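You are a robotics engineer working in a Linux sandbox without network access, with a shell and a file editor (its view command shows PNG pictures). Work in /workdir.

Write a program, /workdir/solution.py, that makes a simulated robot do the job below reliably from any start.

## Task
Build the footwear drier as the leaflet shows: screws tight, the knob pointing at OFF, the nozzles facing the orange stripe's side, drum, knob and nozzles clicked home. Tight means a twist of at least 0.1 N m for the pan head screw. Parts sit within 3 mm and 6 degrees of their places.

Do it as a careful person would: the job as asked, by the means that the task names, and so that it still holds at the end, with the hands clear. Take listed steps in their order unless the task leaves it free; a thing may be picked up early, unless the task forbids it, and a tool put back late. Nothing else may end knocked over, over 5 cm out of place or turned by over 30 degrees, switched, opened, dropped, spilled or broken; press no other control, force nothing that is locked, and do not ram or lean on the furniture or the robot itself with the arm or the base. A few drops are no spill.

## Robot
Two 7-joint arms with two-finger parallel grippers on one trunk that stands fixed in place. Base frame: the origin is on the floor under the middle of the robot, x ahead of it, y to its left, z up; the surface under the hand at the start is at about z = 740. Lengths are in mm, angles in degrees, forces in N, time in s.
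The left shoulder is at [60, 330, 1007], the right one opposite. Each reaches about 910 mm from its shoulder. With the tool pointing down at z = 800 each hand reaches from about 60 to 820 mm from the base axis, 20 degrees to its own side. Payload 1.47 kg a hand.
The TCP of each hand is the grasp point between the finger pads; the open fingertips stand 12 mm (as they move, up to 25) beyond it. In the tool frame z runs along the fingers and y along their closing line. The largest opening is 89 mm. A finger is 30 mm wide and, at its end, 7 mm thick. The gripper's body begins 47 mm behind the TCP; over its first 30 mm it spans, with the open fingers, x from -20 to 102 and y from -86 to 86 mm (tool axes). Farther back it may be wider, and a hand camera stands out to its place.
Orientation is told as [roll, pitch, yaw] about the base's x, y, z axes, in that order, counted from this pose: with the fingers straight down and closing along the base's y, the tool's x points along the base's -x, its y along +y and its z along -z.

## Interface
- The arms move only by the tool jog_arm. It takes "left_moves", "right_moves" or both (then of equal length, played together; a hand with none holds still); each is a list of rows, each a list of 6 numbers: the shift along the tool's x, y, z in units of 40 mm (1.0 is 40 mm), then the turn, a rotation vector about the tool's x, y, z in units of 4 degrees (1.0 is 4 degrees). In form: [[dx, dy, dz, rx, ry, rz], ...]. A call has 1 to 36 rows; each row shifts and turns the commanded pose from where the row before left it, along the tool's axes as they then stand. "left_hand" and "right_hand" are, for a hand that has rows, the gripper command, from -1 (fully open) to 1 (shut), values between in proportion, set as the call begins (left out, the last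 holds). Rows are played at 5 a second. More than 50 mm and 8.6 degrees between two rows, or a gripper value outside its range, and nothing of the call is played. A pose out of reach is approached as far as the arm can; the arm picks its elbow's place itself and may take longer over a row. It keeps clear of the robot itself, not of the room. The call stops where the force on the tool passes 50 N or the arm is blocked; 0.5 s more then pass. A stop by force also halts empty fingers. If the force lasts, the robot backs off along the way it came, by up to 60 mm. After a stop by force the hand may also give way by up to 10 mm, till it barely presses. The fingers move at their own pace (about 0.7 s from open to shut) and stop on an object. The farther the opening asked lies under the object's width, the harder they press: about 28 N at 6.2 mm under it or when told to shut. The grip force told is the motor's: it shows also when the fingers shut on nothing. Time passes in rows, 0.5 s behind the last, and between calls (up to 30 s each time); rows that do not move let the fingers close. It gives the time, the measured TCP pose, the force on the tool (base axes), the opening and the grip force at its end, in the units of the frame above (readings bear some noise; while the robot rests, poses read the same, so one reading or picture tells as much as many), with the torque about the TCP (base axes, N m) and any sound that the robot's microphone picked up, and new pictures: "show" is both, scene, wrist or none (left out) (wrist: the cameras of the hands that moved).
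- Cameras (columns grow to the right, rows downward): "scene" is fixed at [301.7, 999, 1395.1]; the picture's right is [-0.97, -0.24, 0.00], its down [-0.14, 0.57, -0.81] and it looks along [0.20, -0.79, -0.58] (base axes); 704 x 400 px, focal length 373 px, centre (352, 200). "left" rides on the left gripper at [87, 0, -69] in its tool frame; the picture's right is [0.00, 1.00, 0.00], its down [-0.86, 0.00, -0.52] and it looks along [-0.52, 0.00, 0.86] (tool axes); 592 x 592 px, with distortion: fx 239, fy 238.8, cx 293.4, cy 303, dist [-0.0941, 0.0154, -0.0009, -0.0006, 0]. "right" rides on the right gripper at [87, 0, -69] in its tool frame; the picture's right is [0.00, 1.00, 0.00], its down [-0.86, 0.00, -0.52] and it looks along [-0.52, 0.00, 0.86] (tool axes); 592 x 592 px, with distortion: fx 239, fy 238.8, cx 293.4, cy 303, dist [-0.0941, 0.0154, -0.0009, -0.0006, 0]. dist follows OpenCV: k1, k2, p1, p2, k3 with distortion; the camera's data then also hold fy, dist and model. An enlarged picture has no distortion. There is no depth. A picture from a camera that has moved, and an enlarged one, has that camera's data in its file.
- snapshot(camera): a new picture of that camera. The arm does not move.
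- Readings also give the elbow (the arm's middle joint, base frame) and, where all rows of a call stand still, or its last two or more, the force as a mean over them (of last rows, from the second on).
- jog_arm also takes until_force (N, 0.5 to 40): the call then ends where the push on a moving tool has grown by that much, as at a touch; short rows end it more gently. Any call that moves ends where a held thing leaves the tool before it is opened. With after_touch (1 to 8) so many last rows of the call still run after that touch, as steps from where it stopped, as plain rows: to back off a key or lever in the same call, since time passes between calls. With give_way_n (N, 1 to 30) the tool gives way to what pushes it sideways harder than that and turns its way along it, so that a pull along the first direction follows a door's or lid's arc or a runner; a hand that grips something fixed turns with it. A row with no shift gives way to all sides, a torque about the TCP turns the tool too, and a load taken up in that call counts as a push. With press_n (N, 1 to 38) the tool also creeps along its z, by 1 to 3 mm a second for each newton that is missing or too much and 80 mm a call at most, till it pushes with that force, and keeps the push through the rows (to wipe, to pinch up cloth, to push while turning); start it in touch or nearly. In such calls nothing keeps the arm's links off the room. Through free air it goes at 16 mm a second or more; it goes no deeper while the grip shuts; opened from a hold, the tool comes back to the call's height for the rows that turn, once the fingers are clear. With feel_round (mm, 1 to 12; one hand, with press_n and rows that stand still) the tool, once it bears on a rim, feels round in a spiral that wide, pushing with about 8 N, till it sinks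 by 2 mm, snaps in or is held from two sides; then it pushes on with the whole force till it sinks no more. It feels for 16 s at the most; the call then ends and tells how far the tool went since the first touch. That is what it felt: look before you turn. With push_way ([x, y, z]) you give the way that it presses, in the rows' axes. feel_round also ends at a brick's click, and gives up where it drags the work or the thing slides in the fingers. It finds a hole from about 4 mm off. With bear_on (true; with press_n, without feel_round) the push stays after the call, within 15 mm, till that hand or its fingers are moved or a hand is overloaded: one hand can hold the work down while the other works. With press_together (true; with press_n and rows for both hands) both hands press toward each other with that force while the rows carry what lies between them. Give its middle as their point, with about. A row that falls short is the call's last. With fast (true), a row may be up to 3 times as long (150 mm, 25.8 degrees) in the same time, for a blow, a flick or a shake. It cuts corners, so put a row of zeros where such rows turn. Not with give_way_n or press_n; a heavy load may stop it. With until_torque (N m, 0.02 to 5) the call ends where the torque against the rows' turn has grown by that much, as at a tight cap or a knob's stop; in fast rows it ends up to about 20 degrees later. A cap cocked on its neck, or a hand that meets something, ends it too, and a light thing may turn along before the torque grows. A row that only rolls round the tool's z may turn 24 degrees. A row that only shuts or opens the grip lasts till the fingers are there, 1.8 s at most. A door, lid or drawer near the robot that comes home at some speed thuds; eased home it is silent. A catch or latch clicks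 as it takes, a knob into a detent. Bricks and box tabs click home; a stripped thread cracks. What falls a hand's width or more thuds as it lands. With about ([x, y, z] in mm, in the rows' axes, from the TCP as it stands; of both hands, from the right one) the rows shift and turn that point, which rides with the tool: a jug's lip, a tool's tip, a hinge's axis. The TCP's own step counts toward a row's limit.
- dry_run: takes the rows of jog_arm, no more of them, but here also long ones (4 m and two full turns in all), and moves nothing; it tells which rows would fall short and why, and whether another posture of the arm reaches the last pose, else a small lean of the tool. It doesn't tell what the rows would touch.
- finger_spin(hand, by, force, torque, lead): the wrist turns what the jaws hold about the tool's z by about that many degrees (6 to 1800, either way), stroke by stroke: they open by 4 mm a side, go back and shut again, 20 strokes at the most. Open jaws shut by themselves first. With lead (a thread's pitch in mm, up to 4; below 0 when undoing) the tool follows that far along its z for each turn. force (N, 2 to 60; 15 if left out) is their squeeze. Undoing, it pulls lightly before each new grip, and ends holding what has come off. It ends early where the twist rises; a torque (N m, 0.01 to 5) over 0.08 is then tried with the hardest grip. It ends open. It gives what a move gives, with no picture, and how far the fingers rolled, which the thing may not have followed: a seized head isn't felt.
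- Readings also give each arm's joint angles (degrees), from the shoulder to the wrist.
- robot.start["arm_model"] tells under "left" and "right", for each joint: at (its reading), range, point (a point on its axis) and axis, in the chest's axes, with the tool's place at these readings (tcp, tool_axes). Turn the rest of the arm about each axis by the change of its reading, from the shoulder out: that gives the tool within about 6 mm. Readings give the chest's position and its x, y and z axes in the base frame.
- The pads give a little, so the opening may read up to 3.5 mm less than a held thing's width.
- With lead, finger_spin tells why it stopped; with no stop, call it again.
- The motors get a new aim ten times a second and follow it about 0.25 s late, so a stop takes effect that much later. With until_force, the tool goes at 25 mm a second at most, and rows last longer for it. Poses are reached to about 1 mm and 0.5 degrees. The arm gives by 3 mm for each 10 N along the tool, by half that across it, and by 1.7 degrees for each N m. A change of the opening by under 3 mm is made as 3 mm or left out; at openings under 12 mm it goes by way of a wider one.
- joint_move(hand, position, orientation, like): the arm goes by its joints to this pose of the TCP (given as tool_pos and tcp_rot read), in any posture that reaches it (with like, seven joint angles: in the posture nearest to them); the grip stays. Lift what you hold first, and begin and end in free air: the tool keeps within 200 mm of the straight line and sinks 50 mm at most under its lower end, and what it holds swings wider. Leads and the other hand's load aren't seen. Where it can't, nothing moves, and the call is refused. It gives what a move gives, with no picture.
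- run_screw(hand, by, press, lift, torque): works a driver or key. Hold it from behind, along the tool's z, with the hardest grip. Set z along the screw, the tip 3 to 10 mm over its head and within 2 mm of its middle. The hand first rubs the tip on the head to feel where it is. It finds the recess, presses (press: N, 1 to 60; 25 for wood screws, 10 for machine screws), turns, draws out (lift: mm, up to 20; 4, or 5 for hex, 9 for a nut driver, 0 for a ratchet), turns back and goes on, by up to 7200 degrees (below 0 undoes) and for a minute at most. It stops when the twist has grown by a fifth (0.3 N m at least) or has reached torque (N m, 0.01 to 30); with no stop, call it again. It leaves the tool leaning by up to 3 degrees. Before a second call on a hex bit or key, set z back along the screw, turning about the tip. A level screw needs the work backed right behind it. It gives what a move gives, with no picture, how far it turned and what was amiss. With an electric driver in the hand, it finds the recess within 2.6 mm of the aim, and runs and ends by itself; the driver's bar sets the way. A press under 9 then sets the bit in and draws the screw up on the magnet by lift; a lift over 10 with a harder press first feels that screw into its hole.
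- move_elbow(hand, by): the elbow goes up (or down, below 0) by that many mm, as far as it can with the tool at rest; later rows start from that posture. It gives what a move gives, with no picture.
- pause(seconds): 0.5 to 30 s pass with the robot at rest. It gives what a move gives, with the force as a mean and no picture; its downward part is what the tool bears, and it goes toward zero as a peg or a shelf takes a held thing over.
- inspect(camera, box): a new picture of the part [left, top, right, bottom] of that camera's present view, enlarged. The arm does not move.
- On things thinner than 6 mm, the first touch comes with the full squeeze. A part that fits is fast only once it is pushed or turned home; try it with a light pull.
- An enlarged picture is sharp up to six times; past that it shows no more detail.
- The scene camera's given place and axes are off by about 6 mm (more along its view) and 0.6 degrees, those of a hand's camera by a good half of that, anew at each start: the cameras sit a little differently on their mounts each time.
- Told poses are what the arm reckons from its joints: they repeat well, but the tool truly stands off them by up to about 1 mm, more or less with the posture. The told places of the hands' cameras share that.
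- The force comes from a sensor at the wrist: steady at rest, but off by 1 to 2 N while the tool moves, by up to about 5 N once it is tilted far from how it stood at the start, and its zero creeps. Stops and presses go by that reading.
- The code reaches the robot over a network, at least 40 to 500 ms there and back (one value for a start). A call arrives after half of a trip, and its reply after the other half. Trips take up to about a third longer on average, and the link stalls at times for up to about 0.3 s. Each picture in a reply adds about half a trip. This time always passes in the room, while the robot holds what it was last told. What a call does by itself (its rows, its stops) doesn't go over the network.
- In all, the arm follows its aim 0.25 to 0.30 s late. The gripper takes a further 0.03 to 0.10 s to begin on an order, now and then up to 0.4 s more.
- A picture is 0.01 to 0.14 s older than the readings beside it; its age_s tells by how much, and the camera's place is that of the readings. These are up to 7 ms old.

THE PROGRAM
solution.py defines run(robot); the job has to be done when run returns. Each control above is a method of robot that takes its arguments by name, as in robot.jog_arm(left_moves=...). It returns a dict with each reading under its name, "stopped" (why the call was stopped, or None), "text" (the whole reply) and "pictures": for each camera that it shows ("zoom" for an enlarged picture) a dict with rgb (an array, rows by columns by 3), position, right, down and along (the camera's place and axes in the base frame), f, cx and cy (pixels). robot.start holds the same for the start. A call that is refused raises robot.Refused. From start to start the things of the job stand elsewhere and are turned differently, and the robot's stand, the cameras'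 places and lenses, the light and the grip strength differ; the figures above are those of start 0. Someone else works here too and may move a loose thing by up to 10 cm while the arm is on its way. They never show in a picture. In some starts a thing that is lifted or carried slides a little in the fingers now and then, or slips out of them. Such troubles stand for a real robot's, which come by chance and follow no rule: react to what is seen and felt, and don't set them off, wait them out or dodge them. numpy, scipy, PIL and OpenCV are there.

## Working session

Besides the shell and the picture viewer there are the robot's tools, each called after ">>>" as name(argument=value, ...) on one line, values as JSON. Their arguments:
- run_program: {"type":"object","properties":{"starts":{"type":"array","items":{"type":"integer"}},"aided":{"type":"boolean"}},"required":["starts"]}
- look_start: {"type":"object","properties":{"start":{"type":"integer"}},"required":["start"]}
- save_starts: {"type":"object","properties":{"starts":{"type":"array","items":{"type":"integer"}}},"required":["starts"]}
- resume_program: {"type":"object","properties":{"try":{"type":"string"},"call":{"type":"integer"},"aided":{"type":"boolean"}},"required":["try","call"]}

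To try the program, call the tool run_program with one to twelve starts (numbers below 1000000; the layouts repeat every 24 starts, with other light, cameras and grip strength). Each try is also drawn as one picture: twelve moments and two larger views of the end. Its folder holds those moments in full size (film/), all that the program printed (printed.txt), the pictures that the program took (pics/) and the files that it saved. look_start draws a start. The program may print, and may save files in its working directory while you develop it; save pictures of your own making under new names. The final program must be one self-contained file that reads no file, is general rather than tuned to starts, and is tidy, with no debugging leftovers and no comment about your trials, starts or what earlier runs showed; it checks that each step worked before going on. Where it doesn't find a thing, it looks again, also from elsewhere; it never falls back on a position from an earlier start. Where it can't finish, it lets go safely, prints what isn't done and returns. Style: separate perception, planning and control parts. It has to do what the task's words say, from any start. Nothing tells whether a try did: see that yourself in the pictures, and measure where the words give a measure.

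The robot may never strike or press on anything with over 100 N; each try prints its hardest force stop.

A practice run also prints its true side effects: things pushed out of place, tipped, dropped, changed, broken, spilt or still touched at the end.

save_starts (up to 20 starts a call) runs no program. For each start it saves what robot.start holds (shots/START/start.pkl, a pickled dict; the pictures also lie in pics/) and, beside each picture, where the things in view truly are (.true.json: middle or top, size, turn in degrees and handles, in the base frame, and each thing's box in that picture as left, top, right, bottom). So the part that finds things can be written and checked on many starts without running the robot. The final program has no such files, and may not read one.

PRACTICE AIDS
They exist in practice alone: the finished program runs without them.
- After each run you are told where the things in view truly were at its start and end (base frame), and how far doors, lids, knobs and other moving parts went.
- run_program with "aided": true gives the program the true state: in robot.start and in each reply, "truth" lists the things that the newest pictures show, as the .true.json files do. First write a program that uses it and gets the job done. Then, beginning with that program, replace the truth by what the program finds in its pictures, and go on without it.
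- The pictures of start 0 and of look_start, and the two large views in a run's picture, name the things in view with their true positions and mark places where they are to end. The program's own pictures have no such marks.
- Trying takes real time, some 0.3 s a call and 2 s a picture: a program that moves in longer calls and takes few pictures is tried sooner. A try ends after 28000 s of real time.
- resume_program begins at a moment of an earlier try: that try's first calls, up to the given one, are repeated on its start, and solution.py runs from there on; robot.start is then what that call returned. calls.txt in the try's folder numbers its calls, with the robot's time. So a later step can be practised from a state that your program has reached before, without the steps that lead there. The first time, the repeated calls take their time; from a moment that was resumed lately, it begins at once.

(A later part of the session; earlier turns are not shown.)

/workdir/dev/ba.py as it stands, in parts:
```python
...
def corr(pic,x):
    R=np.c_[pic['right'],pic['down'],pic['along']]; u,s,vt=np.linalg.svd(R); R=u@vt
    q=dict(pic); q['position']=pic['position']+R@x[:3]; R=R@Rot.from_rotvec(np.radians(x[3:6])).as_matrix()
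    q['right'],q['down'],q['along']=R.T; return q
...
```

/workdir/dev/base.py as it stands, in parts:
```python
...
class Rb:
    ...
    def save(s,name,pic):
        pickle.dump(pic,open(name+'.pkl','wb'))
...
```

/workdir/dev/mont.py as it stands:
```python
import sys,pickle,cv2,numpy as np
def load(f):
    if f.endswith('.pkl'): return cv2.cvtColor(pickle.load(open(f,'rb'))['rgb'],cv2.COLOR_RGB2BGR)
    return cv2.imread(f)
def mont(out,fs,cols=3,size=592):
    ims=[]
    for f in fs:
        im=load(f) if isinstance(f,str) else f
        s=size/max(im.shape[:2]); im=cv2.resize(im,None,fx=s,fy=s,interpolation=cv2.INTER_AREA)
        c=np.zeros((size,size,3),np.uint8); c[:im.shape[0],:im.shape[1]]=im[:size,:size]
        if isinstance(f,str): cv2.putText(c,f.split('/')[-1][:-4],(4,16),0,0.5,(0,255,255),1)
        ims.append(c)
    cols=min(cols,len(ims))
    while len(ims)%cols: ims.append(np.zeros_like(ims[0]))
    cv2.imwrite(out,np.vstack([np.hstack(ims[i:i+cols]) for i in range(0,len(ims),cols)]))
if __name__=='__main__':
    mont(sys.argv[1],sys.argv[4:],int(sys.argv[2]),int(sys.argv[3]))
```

View /workdir/pics/m1.png

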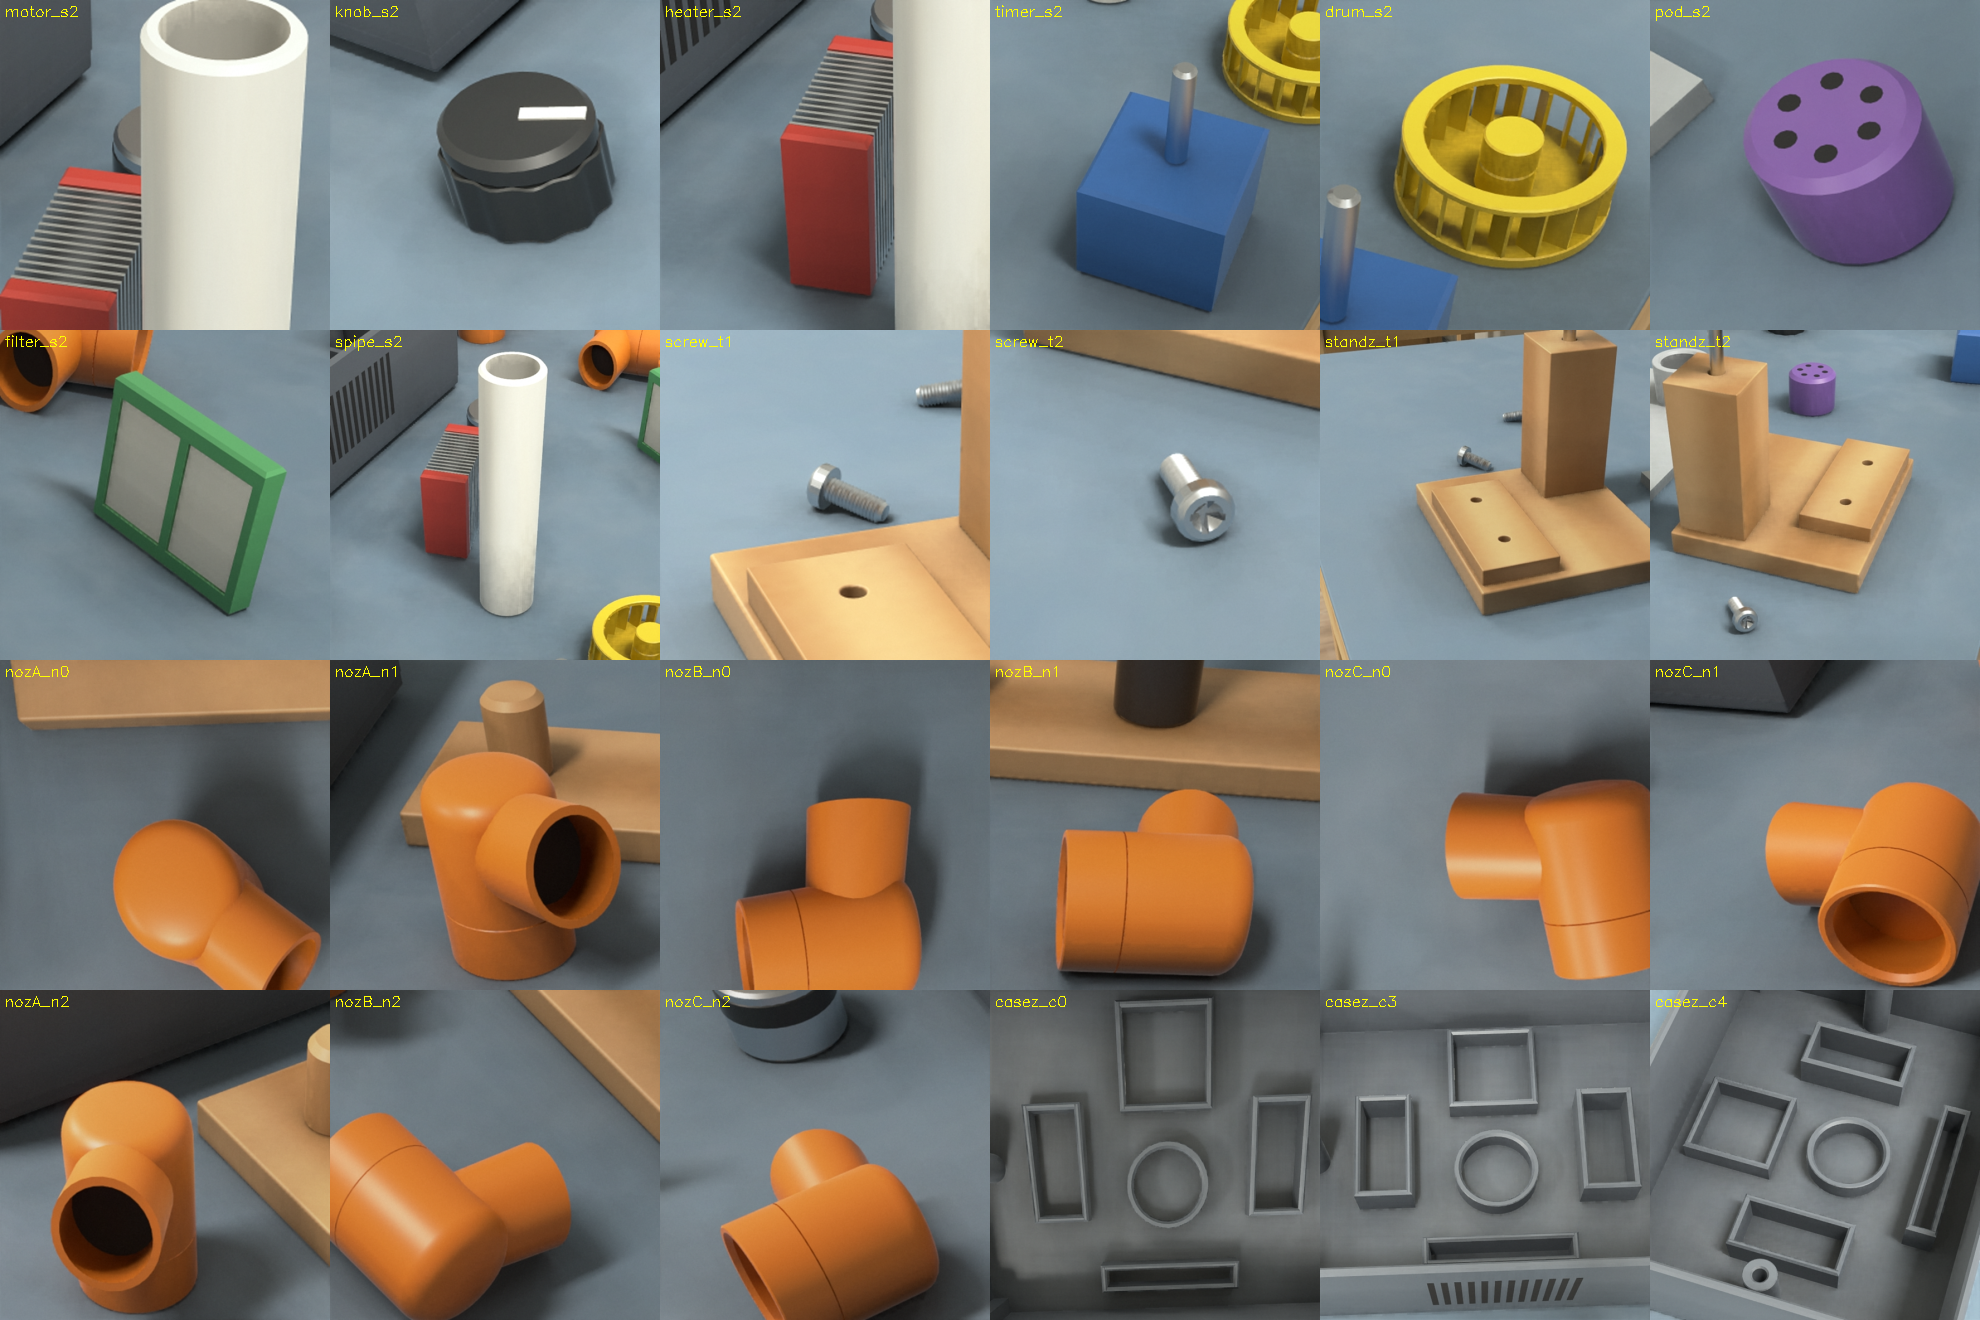

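```bash
mkdir -p /workdir/dev/src; cd /workdir/dev/src; cat > 10_geometry.py <<'EOF'
"""Builds the footwear drier that the leaflet shows.

Lengths are in mm, angles in degrees, forces in N. A pose is a 4 x 4 matrix in the robot's base frame.

The file has five parts:
  GEOMETRY    poses, convex solids, and the shapes of the parts and of the gripper
  PERCEPTION  finds those shapes in pictures and keeps a model of the table top
  PLANNING    arm kinematics, collision tests, and the choice of grips, views and free places
  CONTROL     the robot's calls: moving, looking, gripping, pressing
  JOB         the leaflet's steps, each with its check
"""
import itertools

import cv2
import numpy as np
from scipy.spatial import ConvexHull, cKDTree
from scipy.spatial.transform import Rotation

cv2.setNumThreads(1)


# ======================================================================================================
# GEOMETRY
# ======================================================================================================

X, Y, Z = np.eye(3)
inv = np.linalg.inv
norm = np.linalg.norm


def unit(vector):
    vector = np.asarray(vector, float)
    return vector / np.maximum(norm(vector, axis=-1, keepdims=True), 1e-12)


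def frame(axes=np.eye(3), origin=(0, 0, 0)):
    pose = np.eye(4)
    pose[:3, :3], pose[:3, 3] = axes, origin
    return pose


def shift(x=0.0, y=0.0, z=0.0):
    return frame(origin=(x, y, z))


def turn(axis, degrees):
    return frame(Rotation.from_rotvec(np.radians(degrees) * unit(axis)).as_matrix())


def about(point, motion):
    """The same motion, with its turn made about the given point."""
    return shift(*point) @ motion @ shift(*-np.asarray(point, float))


def carry(pose, points):
    return points @ pose[:3, :3].T + pose[:3, 3]


def twist_of(pose):
    """Shift (mm) and rotation vector (degrees) of a pose."""
    return np.r_[pose[:3, 3], np.degrees(Rotation.from_matrix(pose[:3, :3]).as_rotvec())]


def pose_of(twist):
    return frame(Rotation.from_rotvec(np.radians(twist[3:])).as_matrix(), twist[:3])


def between(start, end, share):
    """The pose that lies this share of the way along the straight line from start to end."""
    return start @ pose_of(twist_of(inv(start) @ end) * share)


def gap(a, b):
    """Distance and angle between two poses."""
    twist = twist_of(inv(a) @ b)
    return norm(twist[:3]), norm(twist[3:])


def angle_between(a, b):
    return np.degrees(np.arccos(np.clip(unit(a) @ unit(b), -1, 1)))


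def swing(a, b):
    """The smallest turn that takes direction a to direction b."""
    axis = np.cross(a, b)
    if norm(axis) < 1e-9:
        axis = np.cross(a, X if abs(unit(a)[0]) < 0.9 else Y)
    return turn(axis, angle_between(a, b))


def heading(direction):
    return np.degrees(np.arctan2(direction[1], direction[0]))


def bearing(degrees):
    return np.array([np.cos(np.radians(degrees)), np.sin(np.radians(degrees)), 0.0])


def wrap(degrees):
    return (degrees + 180) % 360 - 180


def lathe(*profile, at=(0, 0), sides=32):
    """Corners of a round body about an upright axis, from (radius, height) pairs."""
    ring = np.array([bearing(360 * k / sides) for k in range(sides)])
    return np.vstack([ring * radius + (*at, height) for radius, height in profile])


def slab(*profile, at=(0, 0)):
    """Corners of an oblong body, from (length, width, height) triples."""
    ring = np.array([(1, 1, 0), (-1, 1, 0), (-1, -1, 0), (1, -1, 0)]) / 2
    return np.vstack([ring * (length, width, 0) + (*at, height) for length, width, height in profile])


def along_lines(starts, ends, spacing):
    """Points spread over straight lines, and the index of each point's line."""
    counts = np.maximum(1, np.round(norm(ends - starts, axis=1) / spacing)).astype(int)
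    line = np.repeat(np.arange(len(starts)), counts)
    share = (np.arange(counts.sum()) - (np.cumsum(counts) - counts)[line] + 0.5) / counts[line]
    return starts[line] + share[:, None] * (ends - starts)[line], line


class Solid:
    """A convex body of one colour, which may have a convex cavity."""

    def __init__(self, corners, colour=None, cavity=None, sharp=True):
        self.hull = ConvexHull(corners)
        self.corners = corners[self.hull.vertices]
        self.planes = np.unique(np.round(self.hull.equations, 5), axis=0)
        self.colour, self.sharp = colour, sharp
        self.cavity = None if cavity is None else Solid(cavity)
        self.centre = (corners.min(0) + corners.max(0)) / 2
        self.radius = norm(corners - self.centre, axis=1).max()

    def distance(self, points):
        """How far points lie outside the body (a lower bound); below zero inside."""
        outside = (points @ self.planes[:, :3].T + self.planes[:, 3]).max(1)
        return outside if self.cavity is None else np.maximum(outside, -self.cavity.distance(points))

    def _crossing(self, eye, points, grown):
        """The stretch of each ray from the eye (0) to a point (1) that lies within the convex hull."""
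        first = self.planes[:, :3] @ eye + self.planes[:, 3] - grown
        slope = (points - eye) @ self.planes[:, :3].T
        slope[np.abs(slope) < 1e-9] = 1e-9
        at = -first / slope
        return np.where(slope < 0, at, 0).max(1), np.where(slope > 0, at, 9).min(1)

    def hides(self, eye, points, slack):
        """Which points the body hides from the eye; the last stretch (slack) of each ray does not count."""
        rays = points - eye
        lengths = norm(rays, axis=1)
        nearest = np.clip(rays @ (self.centre - eye) / lengths ** 2, 0, 1)
        close = np.flatnonzero(norm(eye + nearest[:, None] * rays - self.centre, axis=1) < self.radius)
        hidden = np.zeros(len(points), bool)
        if len(close):
            enter, leave = self._crossing(eye, points[close], -0.2)
            leave = np.minimum(leave, 1 - slack / lengths[close])
            hit = enter < leave
            if self.cavity is not None:
                free_from, free_to = self.cavity._crossing(eye, points[close], 0.2)
                hit &= (enter < free_from) | (leave > free_to)
            hidden[close] = hit
        return hidden

    def edges(self, spacing):
        """Rows of: a point on an edge, the edge's direction, and the normals of the two faces that meet there."""
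        hull = self.hull
        face, corner = np.nonzero(hull.neighbors > np.arange(len(hull.neighbors))[:, None])
        one, other = hull.equations[face, :3], hull.equations[hull.neighbors[face, corner], :3]
        starts = hull.points[hull.simplices[face, (corner + 1) % 3]]
        ends = hull.points[hull.simplices[face, (corner + 2) % 3]]
        real = (one * other).sum(1) < 0.99999
        points, line = along_lines(starts[real], ends[real], spacing)
        return np.c_[points, unit(ends - starts)[real][line], one[real][line], other[real][line]]

    def skin(self, spacing):
        """Points spread evenly over the surface."""
        pieces = []
        for a, b, c in self.hull.points[self.hull.simplices]:
            count = int(np.ceil(2 * max(norm(b - a), norm(c - a), norm(c - b)) / spacing))
            i, j = np.nonzero(np.add.outer(np.arange(count + 1), np.arange(count + 1)) <= count)
            pieces.append(a + np.outer(i / count, b - a) + np.outer(j / count, c - a))
        points = np.vstack(pieces)
        points = points[np.unique(np.round(points / spacing), axis=0, return_index=True)[1]]
        if self.cavity is not None:
            points = np.vstack([points, self.cavity.skin(spacing)])
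            points = points[self.distance(points) < 0.05]
        return points


class Shape:
    """Solids that make up one thing, with the closed lines (rims, marks) that show on them."""

    def __init__(self, solids, lines=(), spacing=2.0):
        self.solids = solids
        self.corners = np.vstack([solid.corners for solid in solids])
        self.centre = (self.corners.min(0) + self.corners.max(0)) / 2
        self.radius = norm(self.corners - self.centre, axis=1).max()
        edges = [solid.edges(spacing) for solid in solids]
        creases = [solid.sharp & ((e[:, 6:9] * e[:, 9:]).sum(1) < 0.9) for solid, e in zip(solids, edges)]
        for loop in lines:
            ends = np.roll(loop, -1, axis=0)
            points, line = along_lines(loop, ends, spacing)
            edges.append(np.c_[points, unit(ends - loop)[line], np.zeros((len(points), 6))])
            creases.append(np.ones(len(points), bool))
        self.edges, self.creases = np.vstack(edges), np.concatenate(creases)
        skins = [solid.skin(2 * spacing) for solid in solids]
        self.skin = np.vstack(skins)
        self.colours = np.concatenate([[solid.colour] * len(s) for solid, s in zip(solids, skins)])
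        outside = self.distance(self.skin) > -0.3
        self.skin, self.colours = self.skin[outside], self.colours[outside]

    def distance(self, points):
        return np.min([solid.distance(points) for solid in self.solids], axis=0)

    def outline(self, eye):
        """Points and directions of the edges that face the eye: creases and the silhouette."""
        toward = eye - self.edges[:, :3]
        one, other = (toward * self.edges[:, 6:9]).sum(1) >= 0, (toward * self.edges[:, 9:]).sum(1) >= 0
        shown = (one != other) | (self.creases & one)
        return self.edges[shown, :3], self.edges[shown, 3:6]


class Body:
    """A shape at a pose."""

    def __init__(self, shape, pose):
        self.shape, self.pose = shape, pose

    @property
    def centre(self):
        return carry(self.pose, self.shape.centre)

    def skin(self):
        return carry(self.pose, self.shape.skin)

    def hides(self, eye, points, slack=1.5):
        back = inv(self.pose)
        eye, points = carry(back, eye), carry(back, points)
        rays = points - eye
        nearest = np.clip(rays @ (self.shape.centre - eye) / (rays * rays).sum(1), 0, 1)
        hidden = np.zeros(len(points), bool)
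        close = np.flatnonzero(norm(eye + nearest[:, None] * rays - self.shape.centre, axis=1) < self.shape.radius)
        for solid in self.shape.solids:
            if not len(close):
                break
            hit = solid.hides(eye, points[close], slack)
            hidden[close[hit]] = True
            close = close[~hit]
        return hidden


EOF
cat > 30_fit.py <<'EOF'
# ======================================================================================================
# PERCEPTION
# ======================================================================================================

class View:
    """A picture with its camera. The mount is the camera's offset from its told pose; screens hide things."""

    def __init__(self, picture, mount=np.eye(4), screens=()):
        self.rgb = np.ascontiguousarray(picture["rgb"], np.uint8)
        left, _, right = np.linalg.svd(np.c_[picture["right"], picture["down"], picture["along"]])
        self.told = frame(left @ right, picture["position"])
        self.pose = self.told @ mount
        self.focal = np.array([picture["f"], picture.get("fy", picture["f"])], float)
        self.middle = np.array([picture["cx"], picture["cy"]], float)
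        self.lens = np.array(picture.get("dist", np.zeros(5)), float)
        self.size = np.array(self.rgb.shape[1::-1])
        self.screens = list(screens)
        self.labels = None

    @property
    def eye(self):
        return self.pose[:3, 3]

    def depth(self, points):
        return (points - self.eye) @ self.pose[:3, 2]

    def project(self, points):
        local = (points - self.eye) @ self.pose[:3, :3]
        flat = local[..., :2] / np.maximum(local[..., 2:], 1e-3)
        if self.lens.any():
            flat = np.clip(flat, -4, 4)
            k1, k2, p1, p2, k3 = self.lens
            x, y = flat[..., 0], flat[..., 1]
            r2 = x * x + y * y
            radial = 1 + r2 * (k1 + r2 * (k2 + r2 * k3))
            flat = np.stack([x * radial + 2 * p1 * x * y + p2 * (r2 + 2 * x * x),
                             y * radial + p1 * (r2 + 2 * y * y) + 2 * p2 * x * y], -1)
        return flat * self.focal + self.middle

    def rays(self, pixels):
        flat = (np.asarray(pixels, float).reshape(-1, 1, 2) - self.middle) / self.focal
        flat = cv2.undistortPoints(flat, np.eye(3), self.lens).reshape(-1, 2)
        return np.c_[flat, np.ones(len(flat))] @ self.pose[:3, :3].T

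    def on_level(self, pixels, height):
        """Where the pixels' rays meet a level plane (far away for rays that never do)."""
        rays = self.rays(pixels)
        return self.eye + rays * ((height - self.eye[2]) / np.minimum(rays[:, 2], -1e-3))[:, None]

    def frames(self, points, border=3):
        pixels = self.project(points)
        return ((pixels > border) & (pixels < self.size - 1 - border)).all(-1) & (self.depth(points) > 20)

    def sees(self, points, bodies=()):
        """Which points lie in the picture and are hidden neither by the bodies nor by the hands."""
        seen = self.frames(points)
        for body in (*self.screens, *bodies):
            if seen.any():
                seen[seen] = ~body.hides(self.eye, points[seen])
        return seen


class EdgeProbe:
    """The picture's contrast across each visible edge point of a body, within reach (mm) of that point."""

    SAMPLES = 20
    MOST_POINTS = 900

    def __init__(self, body, view, others, reach):
        points, directions = body.shape.outline(carry(inv(body.pose), view.eye))
        seen = np.flatnonzero(view.frames(carry(body.pose, points)))
        seen = seen[::1 + len(seen) // (2 * self.MOST_POINTS)]
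        seen = seen[view.sees(carry(body.pose, points[seen]), [body, *others])]
        world, ways = carry(body.pose, points[seen]), directions[seen] @ body.pose[:3, :3].T
        scale = view.focal[0] / np.maximum(view.depth(world), 1)
        along = view.project(world + 0.1 * ways) - view.project(world)
        usable = norm(along, axis=1) > 0.03 * scale
        self.view, self.points, self.scale = view, points[seen][usable], scale[usable]
        self.pixels, along = view.project(world[usable]), unit(along[usable])
        self.across = along[:, ::-1] * (1, -1)
        self.step = np.maximum(0.7, reach * self.scale / self.SAMPLES)
        self.contrast = self._contrast(along) if len(self.points) else np.zeros((0, 2 * self.SAMPLES + 1))
        c = self.contrast
        self.peaks = np.zeros_like(c)
        self.peaks[:, 1:-1] = ((c[:, 1:-1] > c[:, :-2]) & (c[:, 1:-1] >= c[:, 2:])) * c[:, 1:-1] ** 2 / (
            c[:, 1:-1] ** 2 + 6.0 ** 2)
        ticks = np.arange(-self.SAMPLES, self.SAMPLES + 1.0) + np.zeros_like(c)
        ticks[:, 1:-1] += np.clip((c[:, :-2] - c[:, 2:]) / np.minimum(
            2 * (c[:, :-2] - 2 * c[:, 1:-1] + c[:, 2:]), -1e-6), -0.5, 0.5)
        self.places = ticks * (self.step / self.scale)[:, None]

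    def _contrast(self, along):
        image = cv2.GaussianBlur(self.view.rgb.astype(np.float32), (0, 0), max(0.6, 0.5 * np.median(self.step)))
        ticks = np.arange(-self.SAMPLES - 1, self.SAMPLES + 2)
        line = self.pixels[:, None] + (self.step[:, None] * ticks)[..., None] * self.across[:, None]
        colours = 0
        for side in (-1.5, 0, 1.5):
            at = (line + side * along[:, None]).astype(np.float32)
            colours = colours + cv2.remap(image, at[..., 0], at[..., 1], cv2.INTER_LINEAR,
                                          borderMode=cv2.BORDER_REPLICATE) / 3
        return norm(colours[:, 2:] - colours[:, :-2], axis=2) / np.sqrt(np.maximum(self.step, 1))[:, None]

    def offsets(self, pose):
        """How far (mm) each point has moved across its edge when the body stands at this pose."""
        moved = self.view.project(carry(pose, self.points)) - self.pixels
        return (moved * self.across).sum(1) / self.scale

    def slopes(self, pose, pivot):
        """The change of the offsets with a twist of the body about the pivot."""
        world = carry(pose, self.points)
        here = self.view.project(world)
        slope = np.stack([((self.view.project(world + 0.1 * axis) - here) * self.across).sum(1)
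                          for axis in np.eye(3)], 1) * 10 / self.scale[:, None]
        return np.c_[slope, np.radians(np.cross(world - pivot, slope))]

    def match(self, pose, width):
        """For each point the distance to the likeliest edge, and the trust in that edge."""
        misses = self.places - self.offsets(pose)[:, None]
        width = np.maximum(width, 0.9 / self.scale)[:, None]
        trust = self.peaks * np.exp(-0.5 * (misses / width) ** 2)
        best = np.arange(len(trust)), trust.argmax(1)
        return misses[best], trust[best]


def fit(body, views, leeway, others=(), reach=4.0, axes=np.eye(3)):
    """Moves the body so that its edges lie on those in the pictures.

    The leeway tells how far it may be off in shift and turn, along the given axes through its centre.
    Returns the new pose and the share of the visible edges that the pictures bear out.
    """
    pivot, basis = body.centre, np.kron(np.eye(2), axes) * np.asarray(leeway, float)
    state, pose = np.zeros(6), body.pose
    for span, widths in ((reach, np.geomspace(reach / 2, 0.7, 5)), (2.0, (0.6, 0.45, 0.35, 0.3))):
        probes = [EdgeProbe(Body(body.shape, pose), view, others, span) for view in views]
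        probes = [probe for probe in probes if len(probe.points)]
        if sum(len(probe.points) for probe in probes) < 12:
            return body.pose, 0.0
        slopes = np.vstack([probe.slopes(pose, pivot + basis[:3] @ state) for probe in probes]) @ basis
        for width in np.repeat(widths, 2):
            misses, trust = np.hstack([probe.match(pose, width) for probe in probes])
            weighted = slopes.T * trust / (2 * width) ** 2
            state += np.linalg.solve(weighted @ slopes + np.eye(6), weighted @ misses - state)
            pose = about(pivot, pose_of(basis @ state)) @ body.pose
    return pose, float(np.hstack([probe.match(pose, 0.35)[1] for probe in probes]).mean())


def fit_mount(body, views, mount, others=(), reach=5.0):
    """Fits a body that stands on the table and the camera's mount together. Returns both, and the support."""
    leeway = np.array([20, 20, 1.0, 1e-3, 1e-3, 10, 4, 4, 4, 0.4, 0.4, 0.4])
    state, pose, pivot = np.r_[np.zeros(6), twist_of(mount)] / leeway, body.pose, body.centre
    for span, widths in ((reach, np.geomspace(reach / 2, 1, 4)), (3.0, (1, 0.7, 0.5)), (2.0, (0.5, 0.4, 0.3))):
        probes = [EdgeProbe(Body(body.shape, pose), view, others, span) for view in views]
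        probes = [probe for probe in probes if len(probe.points)]
        slopes = np.vstack([np.c_[probe.slopes(pose, pivot), -probe.slopes(pose, probe.view.eye)
                                  @ np.kron(np.eye(2), probe.view.pose[:3, :3])] for probe in probes]) * leeway
        for width in np.repeat(widths, 3):
            misses, trust = np.hstack([probe.match(pose, width) for probe in probes])
            weighted = slopes.T * trust / (8 * width) ** 2
            state += np.linalg.solve(weighted @ slopes + np.eye(12), weighted @ misses - state)
            pose, mount = about(pivot, pose_of((state * leeway)[:6])) @ body.pose, pose_of((state * leeway)[6:])
            for view in views:
                view.pose = view.told @ mount
    return pose, mount, float(np.hstack([probe.match(pose, 0.4)[1] for probe in probes]).mean())


EOF
cat > ../meas.py <<'EOF'
import sys,pickle,glob,time
for f in ('10_geometry','30_fit'): exec(open(f'/workdir/dev/src/{f}.py').read())
sys.path.insert(0,'/workdir/dev')
from mont import mont
D='/workdir/runs/009_start0/'
def V(n,mount=np.eye(4),d=None): return View(pickle.load(open((d or D)+n+'.pkl','rb')),mount)
def draw(view,bodies,others=(),scale=1,gamma=1):
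    im=cv2.cvtColor(view.rgb,cv2.COLOR_RGB2BGR); im=(255*(im/255.)**gamma).astype(np.uint8); im=cv2.resize(im,None,fx=scale,fy=scale,interpolation=cv2.INTER_CUBIC)
    for b in bodies:
        p,_=b.shape.outline(carry(inv(b.pose),view.eye)); p=carry(b.pose,p); p=p[view.sees(p,[*bodies,*others])]
        for u,v in (view.project(p)+.5)*scale-.5: cv2.circle(im,(int(u*16),int(v*16)),10,(0,0,255) if im[int(v),int(u),2]<1.3*im[int(v),int(u),0] else (255,0,0),-1,cv2.LINE_AA,4)
    return im
def energy(shape,pose,views,others=(),w=.3):
    t=[EdgeProbe(Body(shape,pose),v,others,1.5).match(pose,w)[1] for v in views]
    t=np.hstack(t); return (t-.25).sum()
def tune(build,P,names,pose,views,leeway,steps=(-1,-.5,-.25,.25,.5,1),others=(),rounds=1,w=.3):
    for r in range(rounds):
        for k in names:
            best=(energy(build(P),pose,views,others,w),P[k])
            for s in steps:
                Q=dict(P); Q[k]=P[k]+s
                best=max(best,(energy(build(Q),pose,views,others,w),Q[k]))
            P[k]=round(best[1],2)
        pose,s=fit(Body(build(P),pose),views,leeway,others,reach=2)
        print({k:P[k] for k in names},np.round(twist_of(pose),2),round(s,3),flush=True)
    return P,pose
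EOF
cat > /tmp/a.py <<'EOF'
exec(open('/workdir/dev/meas.py').read())
def plate(P):
    t=P['t']; S=[Solid(slab((P['L'],P['W'],1),(P['L'],P['W'],t)))]; Ls=[]
    for sx in (-1,1):
        for sy in (-1,1):
            at=(sx*P['sx'],sy*P['sy'])
            S.append(Solid(lathe((P['ro'],t),(P['ro'],P['h']),at=at),cavity=lathe((P['ri'],t),(P['ri'],P['h']+1),at=at)))
            Ls+=[lathe((P['rc'],P['h']),at=at),lathe((P['ri'],P['h']-P['c']),at=at)]
        Ls.append(lathe((P['hr'],t),at=(sx*P['hx'],0),sides=12))
    at=(0,P['py']); S.append(Solid(lathe((P['pr'],t),(P['pr'],P['ph']),at=at),cavity=lathe((P['pi'],t),(P['pi'],P['ph']+1),at=at))); Ls.append(lathe((P['pi'],P['ph']-1),at=at))
    Ls.append(lathe((P['dh'],t),at=(0,P['dy']),sides=12))
    for k in range(8): Ls.append(lathe((3 if k==2 else 1.5,t),at=bearing(45*k)[:2]*P['dr']+(0,P['dy']),sides=8))
    return Shape(S,Ls,3)
P=dict(t=5,L=211,W=161,sx=70,sy=50,ro=18.5,ri=13.4,rc=14.6,c=1.2,h=30,hr=3.5,hx=96,py=46,pr=19,ph=13,pi=15.6,dh=4.8,dy=-48,dr=23)
mount=pose_of(np.load('/workdir/dev/cal0.npy'))
vs=[V(f'plate_p{i}',mount) for i in (0,1,2,3,4,6)]
t=time.time(); sh=plate(P); print('build',time.time()-t,len(sh.edges),len(sh.skin))
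t=time.time();pose,mount,s=fit_mount(Body(sh,shift(650,458,740)@turn(Z,178.5)),vs,mount); print(time.time()-t,np.round(twist_of(pose),2),np.round(twist_of(mount),2),s)
Shape_skin=Solid.skin; Solid.skin=lambda s,sp:s.corners
P,pose=tune(plate,P,list(P),pose,vs,[3,3,1,0,0,2],rounds=2)
pose,mount,s=fit_mount(Body(plate(P),pose),vs,mount); print(np.round(twist_of(pose),2),np.round(twist_of(mount),2),s)
np.save('/workdir/dev/mountL.npy',mount)
mont('/workdir/pics/m1.png',[draw(v,[Body(plate(P),pose)],scale=1.5) for v in (vs[0],vs[4])],2,888)
EOF
cd /workdir; time python3 /tmp/a.py
```

```text
build 0.08913636207580566 2328 3055
0.18088722229003906 [650.87 457.02 740.64   0.     0.   178.71] [-5.11 -0.57 -1.06 -0.28  0.05 -0.16] 0.7894256913715739
{'t': 5.25, 'L': 211, 'W': 161, 'sx': 70, 'sy': 50, 'ro': 18.5, 'ri': 13.15, 'rc': 14.85, 'c': 1.2, 'h': 29.5, 'hr': 3.5, 'hx': 96.25, 'py': 45, 'pr': 19, 'ph': 14, 'pi': 15.6, 'dh': 5.05, 'dy': -48, 'dr': 23} [650.88 456.99 740.71   0.     0.   178.71] 0.845
{'t': 5.25, 'L': 211, 'W': 160.75, 'sx': 70, 'sy': 50, 'ro': 18.5, 'ri': 13.4, 'rc': 14.85, 'c': 1.2, 'h': 29.5, 'hr': 3.5, 'hx': 96.0, 'py': 45, 'pr': 19, 'ph': 14, 'pi': 15.6, 'dh': 5.05, 'dy': -48.25, 'dr': 23} [650.87 456.96 740.75   0.     0.   178.71] 0.848
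[650.84 456.96 740.85   0.     0.   178.74] [-5.2  -0.29 -1.07 -0.24  0.08 -0.19] 0.850259059211318
real	0m15.407s
user	0m13.951s
sys	0m1.548s
```

View /workdir/pics/m1.png

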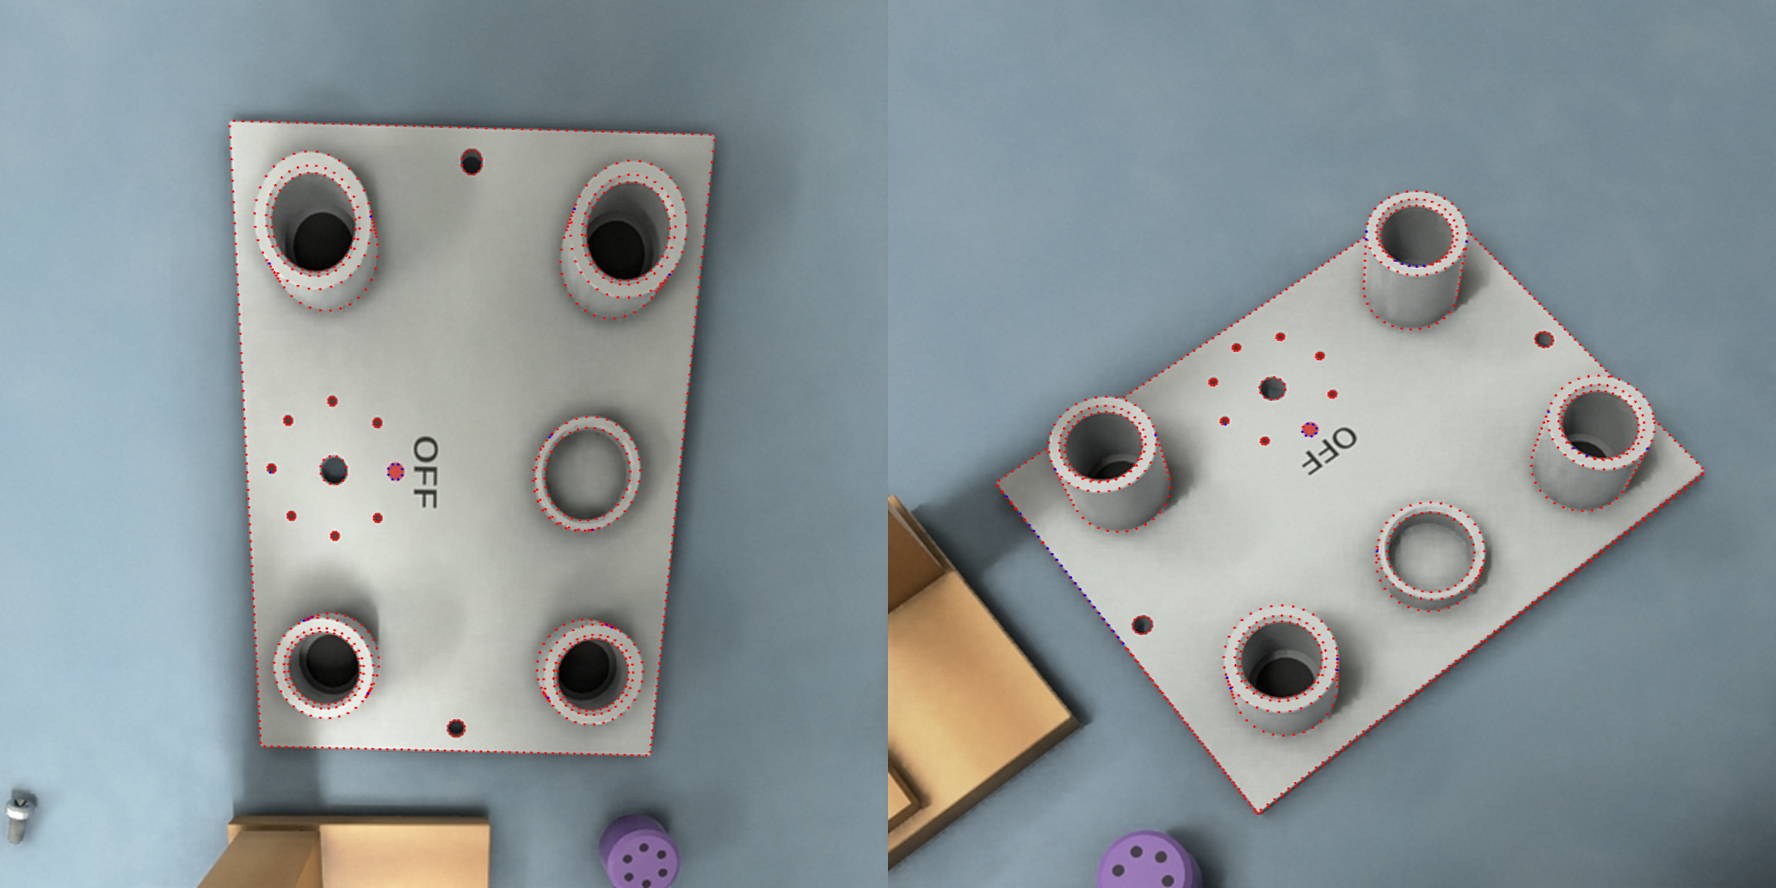

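```bash
cd /workdir; cat > /tmp/a.py <<'EOF'
exec(open('/workdir/dev/meas.py').read())
Solid.skin=lambda s,sp:s.corners
def pocket(l,w,wall,z0,z1,at,c):
    return Solid(slab((l+2*wall,w+2*wall,z0),(l+2*wall,w+2*wall,z1),at=at),cavity=slab((l,w,z0),(l,w,z1+1),at=at)),[slab((l,w,z1-c),at=at),slab((l+2*c,w+2*c,z1),at=at),slab((l,w,z0),at=at)]
def case(P):
    f=P['f']; H=P['H']; il,iw=P['il'],P['iw']
    S=[Solid(slab((P['L'],P['W'],0),(P['L'],P['W'],H)),cavity=slab((il,iw,f),(il,iw,H+1)))]
    Ls=[slab((il,iw,H-P['c'])),slab((il+2*P['c'],iw+2*P['c'],H)),slab((il,iw,f))]
    for args in [(P['hl'],P['hw'],P['wall'],f,P['hh'],(P['hx'],P['hy'])),(P['hl'],P['hw'],P['wall'],f,P['hh'],(-P['hx'],P['hy'])),(P['tl'],P['tl'],P['wall'],f,P['th'],(0,P['ty'])),(P['fl'],P['fw'],P['wall'],f,P['fh'],(0,P['fy']))]:
        s,l=pocket(*args,P['pc']); S.append(s); Ls+=l
    at=(0,P['my']); S.append(Solid(lathe((P['mo'],f),(P['mo'],P['mh']),at=at),cavity=lathe((P['mi'],f),(P['mi'],P['mh']+1),at=at))); Ls+=[lathe((P['mi'],P['mh']-P['pc']),at=at),lathe((P['mi']+P['pc'],P['mh']),at=at)]
    for sx in (-1,1):
        at=(sx*P['px'],0); S.append(Solid(lathe((P['pr'],f),(P['pr'],P['ph']),at=at))); Ls.append(lathe((P['pi'],P['ph']),at=at,sides=12))
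        for sy in (-1,1): S.append(Solid(slab((P['bs'],P['bs'],f),(P['bs'],P['bs'],P['ph']),at=(sx*(il-P['bs'])/2,sy*(iw-P['bs'])/2))))
    return Shape(S,Ls,3)
P=dict(f=4,H=59,L=220,W=170,il=212,iw=162,c=1.5,hl=23,hw=51,wall=3,hh=18,hx=58,hy=0,tl=41,th=14,ty=-48,fl=71,fw=9,fh=18,fy=61,pc=1,my=12,mo=21.5,mi=18.5,mh=14,px=96,pr=7.5,ph=53,pi=3,bs=9)
mount=np.load('/workdir/dev/mountL.npy')
vs=[V(f'case_c{i}',mount) for i in range(5)]+[V(f'casez_c{i}',mount) for i in (0,3,4)]
pose,s=fit(Body(case(P),shift(693,137,740.5)@turn(Z,92)),vs,[3,3,1,0,0,2]); print(twist_of(pose),s)
P,pose=tune(case,P,[k for k in P if k not in('L','W','H','ty','px')],pose,vs,[3,3,1,0,0,2],steps=(-3,-2,-1,-.5,.5,1,2,3),w=.5)
P,pose=tune(case,P,[k for k in P if k not in('L','W')],pose,vs,[3,3,1,0,0,2],steps=(-1,-.5,-.25,.25,.5,1),rounds=2)
pose,mount,s=fit_mount(Body(case(P),pose),vs,mount); print(np.round(twist_of(pose),2),np.round(twist_of(mount),2),s)
mont('/workdir/pics/m1.png',[draw(v,[Body(case(P),pose)],scale=1.5,gamma=.7) for v in (vs[0],vs[7])],2,888)
vr=[V(f'case_r{i}') for i in range(3)]
pose,mount,s=fit_mount(Body(case(P),pose),vr,np.eye(4),reach=10); print(np.round(twist_of(pose),2),np.round(twist_of(mount),2),s)
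np.save('/workdir/dev/mountR.npy',mount)
EOF
time python3 /tmp/a.py
```

```text
[693.32818634 136.3476685  741.44306565   0.           0.
  92.40720366] 0.46586837274179205
{'f': 7, 'il': 212, 'iw': 162, 'c': 1.5, 'hl': 23, 'hw': 51.5, 'wall': 3, 'hh': 21, 'hx': 58, 'hy': 0, 'tl': 41.5, 'th': 16, 'fl': 72, 'fw': 11, 'fh': 21, 'fy': 59, 'pc': 0, 'my': 12, 'mo': 22.0, 'mi': 19.0, 'mh': 14, 'pr': 7.5, 'ph': 51, 'pi': 3.5, 'bs': 9} [693.2  136.67 741.34   0.     0.    92.34] 0.635
{'f': 7.25, 'H': 58, 'il': 212, 'iw': 162, 'c': 1.25, 'hl': 23.25, 'hw': 51.25, 'wall': 3, 'hh': 21.25, 'hx': 58, 'hy': 0, 'tl': 41.25, 'th': 16, 'ty': -48, 'fl': 71.5, 'fw': 10.75, 'fh': 22, 'fy': 59, 'pc': 0, 'my': 12, 'mo': 22.0, 'mi': 18.75, 'mh': 14.5, 'px': 96, 'pr': 7.5, 'ph': 51, 'pi': 3.25, 'bs': 9} [693.15 136.71 741.4    0.     0.    92.33] 0.705
{'f': 7.5, 'H': 58, 'il': 212, 'iw': 162, 'c': 1.25, 'hl': 23.25, 'hw': 51.25, 'wall': 3, 'hh': 21.25, 'hx': 58, 'hy': 0, 'tl': 41.25, 'th': 16, 'ty': -48, 'fl': 71.25, 'fw': 10.75, 'fh': 22, 'fy': 59, 'pc': 0, 'my': 12, 'mo': 22.0, 'mi': 18.75, 'mh': 14.75, 'px': 96, 'pr': 7.5, 'ph': 50.75, 'pi': 3.25, 'bs': 9} [693.15 136.72 741.34   0.     0.    92.33] 0.709
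[693.15 136.79 741.4   -0.     0.    92.22] [-5.56 -0.61 -1.42 -0.32  0.09 -0.06] 0.7255140296859821
[695.45 138.26 740.27  -0.     0.    92.43] [ 1.5  -2.16 -1.75  0.12 -0.05  0.02] 0.6572307553644055
real	0m48.327s
user	0m48.344s
sys	0m0.164s
```

View /workdir/pics/m1.png

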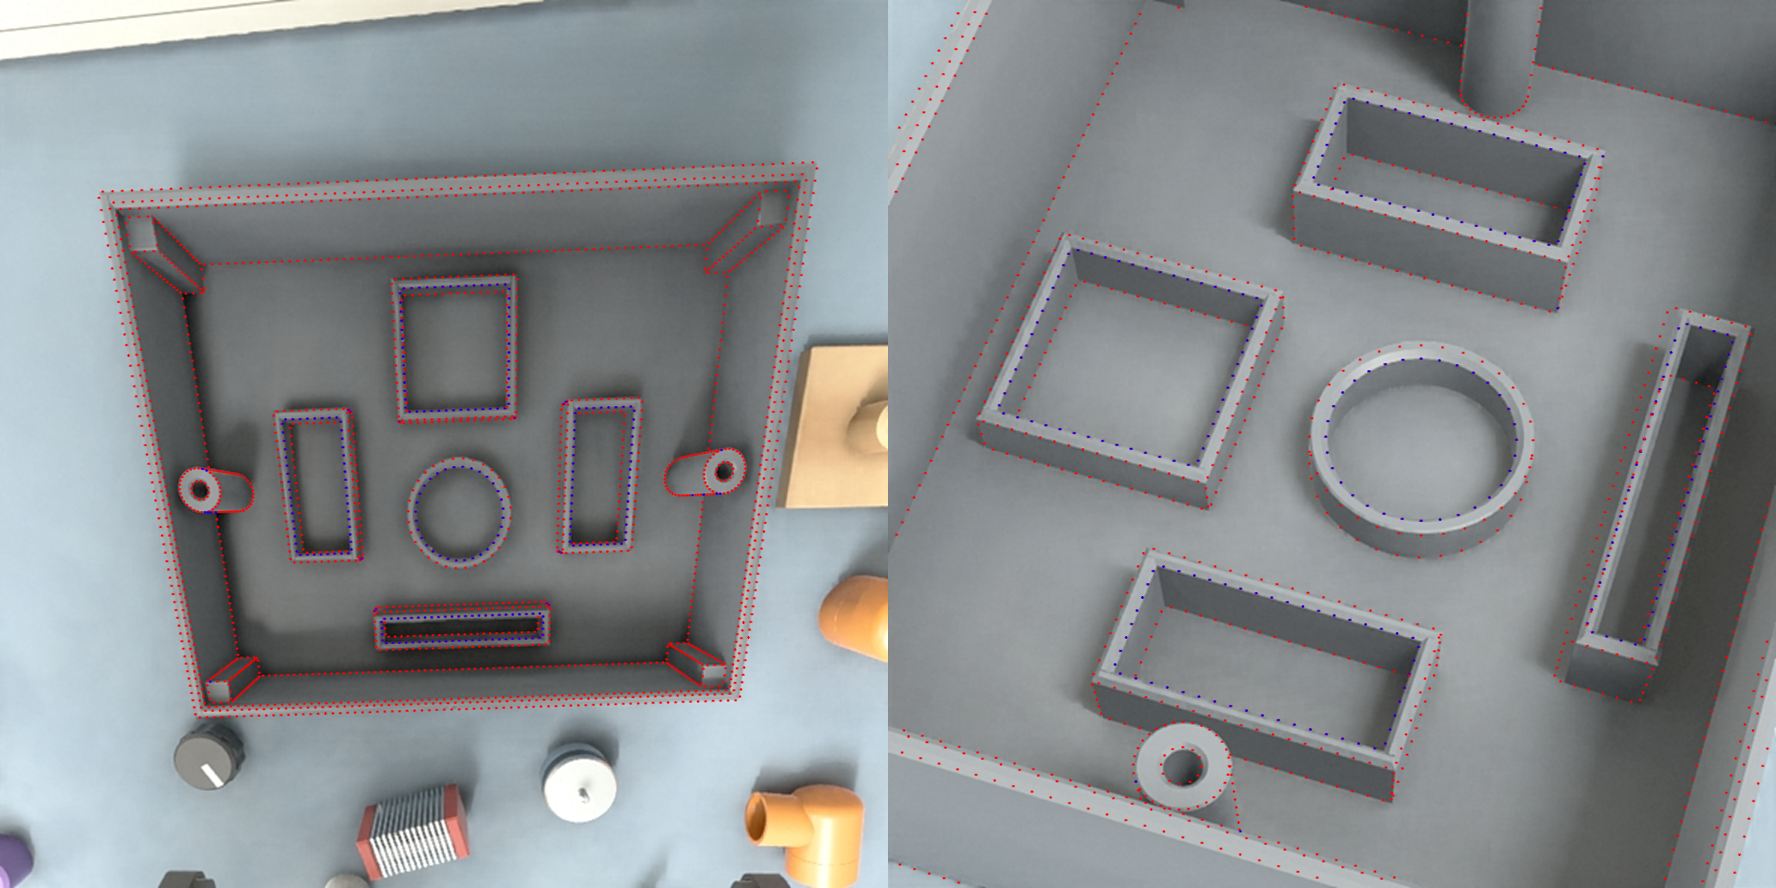

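```bash
cd /workdir; cat > /tmp/a.py <<'EOF'
exec(open('/workdir/dev/meas.py').read())
Solid.skin=lambda s,sp:s.corners
mount=np.load('/workdir/dev/mountL.npy'); mR=np.load('/workdir/dev/mountR.npy')
out=[]
def go(name,build,P,pose,vs,lee=[3,3,.3,0,0,3],names=None,reach=4,show=None):
    print(name); pose,s=fit(Body(build(P),pose),vs,lee,reach=reach)
    P,pose=tune(build,P,names or list(P),pose,vs,lee,steps=(-3,-2,-1,-.5,.5,1,2,3),w=.5)
    P,pose=tune(build,P,names or list(P),pose,vs,lee,steps=(-.6,-.3,-.15,.15,.3,.6),rounds=1,w=.25)
    for v in (show or vs): out.append(draw(v,[Body(build(P),pose)]))
def at(x,y,yaw): return shift(x,y,740.5)@turn(Z,yaw)
VS=lambda n,t=('s0','s2'):[V(n+'_'+k,mount) for k in t]
go('timer',lambda P:Shape([Solid(slab((38.4,38.4,0),(40,40,.8),(40,40,P['h']-.8),(38.4,38.4,P['h']))),Solid(lathe((3,P['h']),(3,P['H']-1),(2,P['H']),sides=16))],spacing=1.5),dict(h=34,H=63),at(407,290,99),VS('timer'))
go('drum',lambda P:Shape([Solid(lathe((26,0),(26,P['h'])),cavity=lathe((P['ri'],P['f']),(P['ri'],30))),Solid(lathe((P['rh'],P['f']),(P['rh'],P['hh'])))],[lathe((P['ri'],P['h'])),lathe((26,P['h']-P['t']))],spacing=1.5),dict(h=17,ri=21,f=2.5,rh=7,hh=16,t=3),at(403,202,0),VS('drum'))
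go('pod',lambda P:Shape([Solid(lathe((15-P['c'],0),(15,P['c']),(15,P['h']-P['c']),(15-P['c'],P['h'])))],spacing=1.5),dict(h=24,c=1.5),at(502,382,0),VS('pod'))
go('knob',lambda P:Shape([Solid(lathe((P['r0'],0),(P['r0'],P['h0'])),sharp=False),Solid(lathe((P['r'],P['h0']),(P['r'],P['h']-P['c']),(P['r']-P['c'],P['h'])))],[slab((P['pw'],P['pl'],P['h']+.2),at=(0,P['py']))],spacing=1.5),dict(r0=15.5,h0=12,r=15,h=16.5,c=1.2,pw=3,pl=12,py=7),at(565,260,122),VS('knob'))
go('filter',lambda P:Shape([Solid(slab((70-1.6,8-1.6,0),(70,8,.8),(70,8,P['h']-P['c']),(70-2*P['c'],8-2*P['c'],P['h'])))],spacing=1.5),dict(h=41,c=.8),at(451,46,-29),VS('filter'))
go('heater',lambda P:Shape([Solid(slab((22,P['e'],0),(22,P['e'],P['h']-P['c']),(22-2*P['c'],P['e']-2*P['c'],P['h']),at=(0,s*(25-P['e']/2)))) for s in (-1,1)]+[Solid(slab((P['w'],50-2*P['e'],2),(P['w'],50-2*P['e'],P['fh'])),sharp=False)],spacing=1.5),dict(e=6,h=40,c=.8,w=21,fh=39),at(532,156,17),VS('heater',('s0',))+[V('case_c0',mount)])
go('motor',lambda P:Shape([Solid(lathe((17,0),(18,1),(18,P['h']-P['c']),(18-P['c'],P['h']))),Solid(lathe((P['r'],P['h']),(P['r'],P['H']-.7),(P['r']-.7,P['H']),sides=16))],spacing=1.5),dict(h=22,c=1,r=2,H=31),at(554,74,0),VS('motor',('s0',))+[V('case_c0',mount),V('case_c1',mount),V('case_c4',mount)])
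go('pipe',lambda P:Shape([Solid(lathe((12,0),(13,1),(13,P['h']-P['c']),(13-P['c'],P['h'])),cavity=lathe((P['ri'],-1),(P['ri'],110)))],[lathe((P['ri'],P['h']))],spacing=1.5),dict(h=100,c=1,ri=10),at(480,195,0),VS('spipe'))
mont('/workdir/pics/m1.png',out,5,392)
EOF
time python3 /tmp/a.py
```

```text
timer
{'h': 34, 'H': 63} [407.23 289.7  739.8    0.     0.    98.57] 0.72
{'h': 33.85, 'H': 63.3} [407.2  289.68 739.8    0.     0.    98.55] 0.727
drum
{'h': 17, 'ri': 21, 'f': 3.0, 'rh': 7, 'hh': 17, 't': 0} [403.44 201.69 740.08   0.     0.     1.02] 0.908
{'h': 17, 'ri': 21.15, 'f': 2.7, 'rh': 7, 'hh': 17, 't': 0} [403.44 201.67 740.06   0.     0.     1.27] 0.91
pod
{'h': 24, 'c': 2.0} [5.0257e+02 3.8138e+02 7.3999e+02 0.0000e+00 0.0000e+00 2.0000e-02] 0.746
{'h': 24.15, 'c': 2.0} [5.0255e+02 3.8138e+02 7.3988e+02 0.0000e+00 0.0000e+00 4.0000e-02] 0.759
knob
{'r0': 16.0, 'h0': 12, 'r': 15, 'h': 16.5, 'c': 1.2, 'pw': 3.5, 'pl': 13, 'py': 7} [565.91 258.87 740.69   0.     0.   122.58] 0.759
{'r0': 15.85, 'h0': 12, 'r': 15, 'h': 16.5, 'c': 1.35, 'pw': 3.5, 'pl': 12.85, 'py': 7.15} [565.92 258.87 740.75   0.     0.   122.44] 0.803
filter
{'h': 41, 'c': 0.8} [451.06  45.28 740.62   0.     0.   -29.19] 0.817
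{'h': 41, 'c': 0.95} [451.06  45.24 740.64   0.     0.   -29.19] 0.851
heater
{'e': 7, 'h': 40, 'c': 0.8, 'w': 21.5, 'fh': 39} [531.53 156.33 740.56   0.     0.    16.26] 0.73
{'e': 6.85, 'h': 40, 'c': 0.8, 'w': 21.5, 'fh': 38.85} [531.49 156.36 740.62   0.     0.    16.36] 0.738
motor
{'h': 22, 'c': 1, 'r': 2, 'H': 32} [554.36  73.88 739.45   0.     0.    -0.77] 0.672
{'h': 22, 'c': 1, 'r': 2, 'H': 32.6} [554.34  73.86 739.33   0.     0.    -0.77] 0.673
pipe
{'h': 100, 'c': 1, 'ri': 13} [480.49 194.27 740.39   0.     0.     1.28] 0.787
{'h': 100, 'c': 1, 'ri': 13} [480.49 194.27 740.38   0.     0.     1.5 ] 0.787
real	0m5.127s
user	0m5.129s
sys	0m0.163s
```

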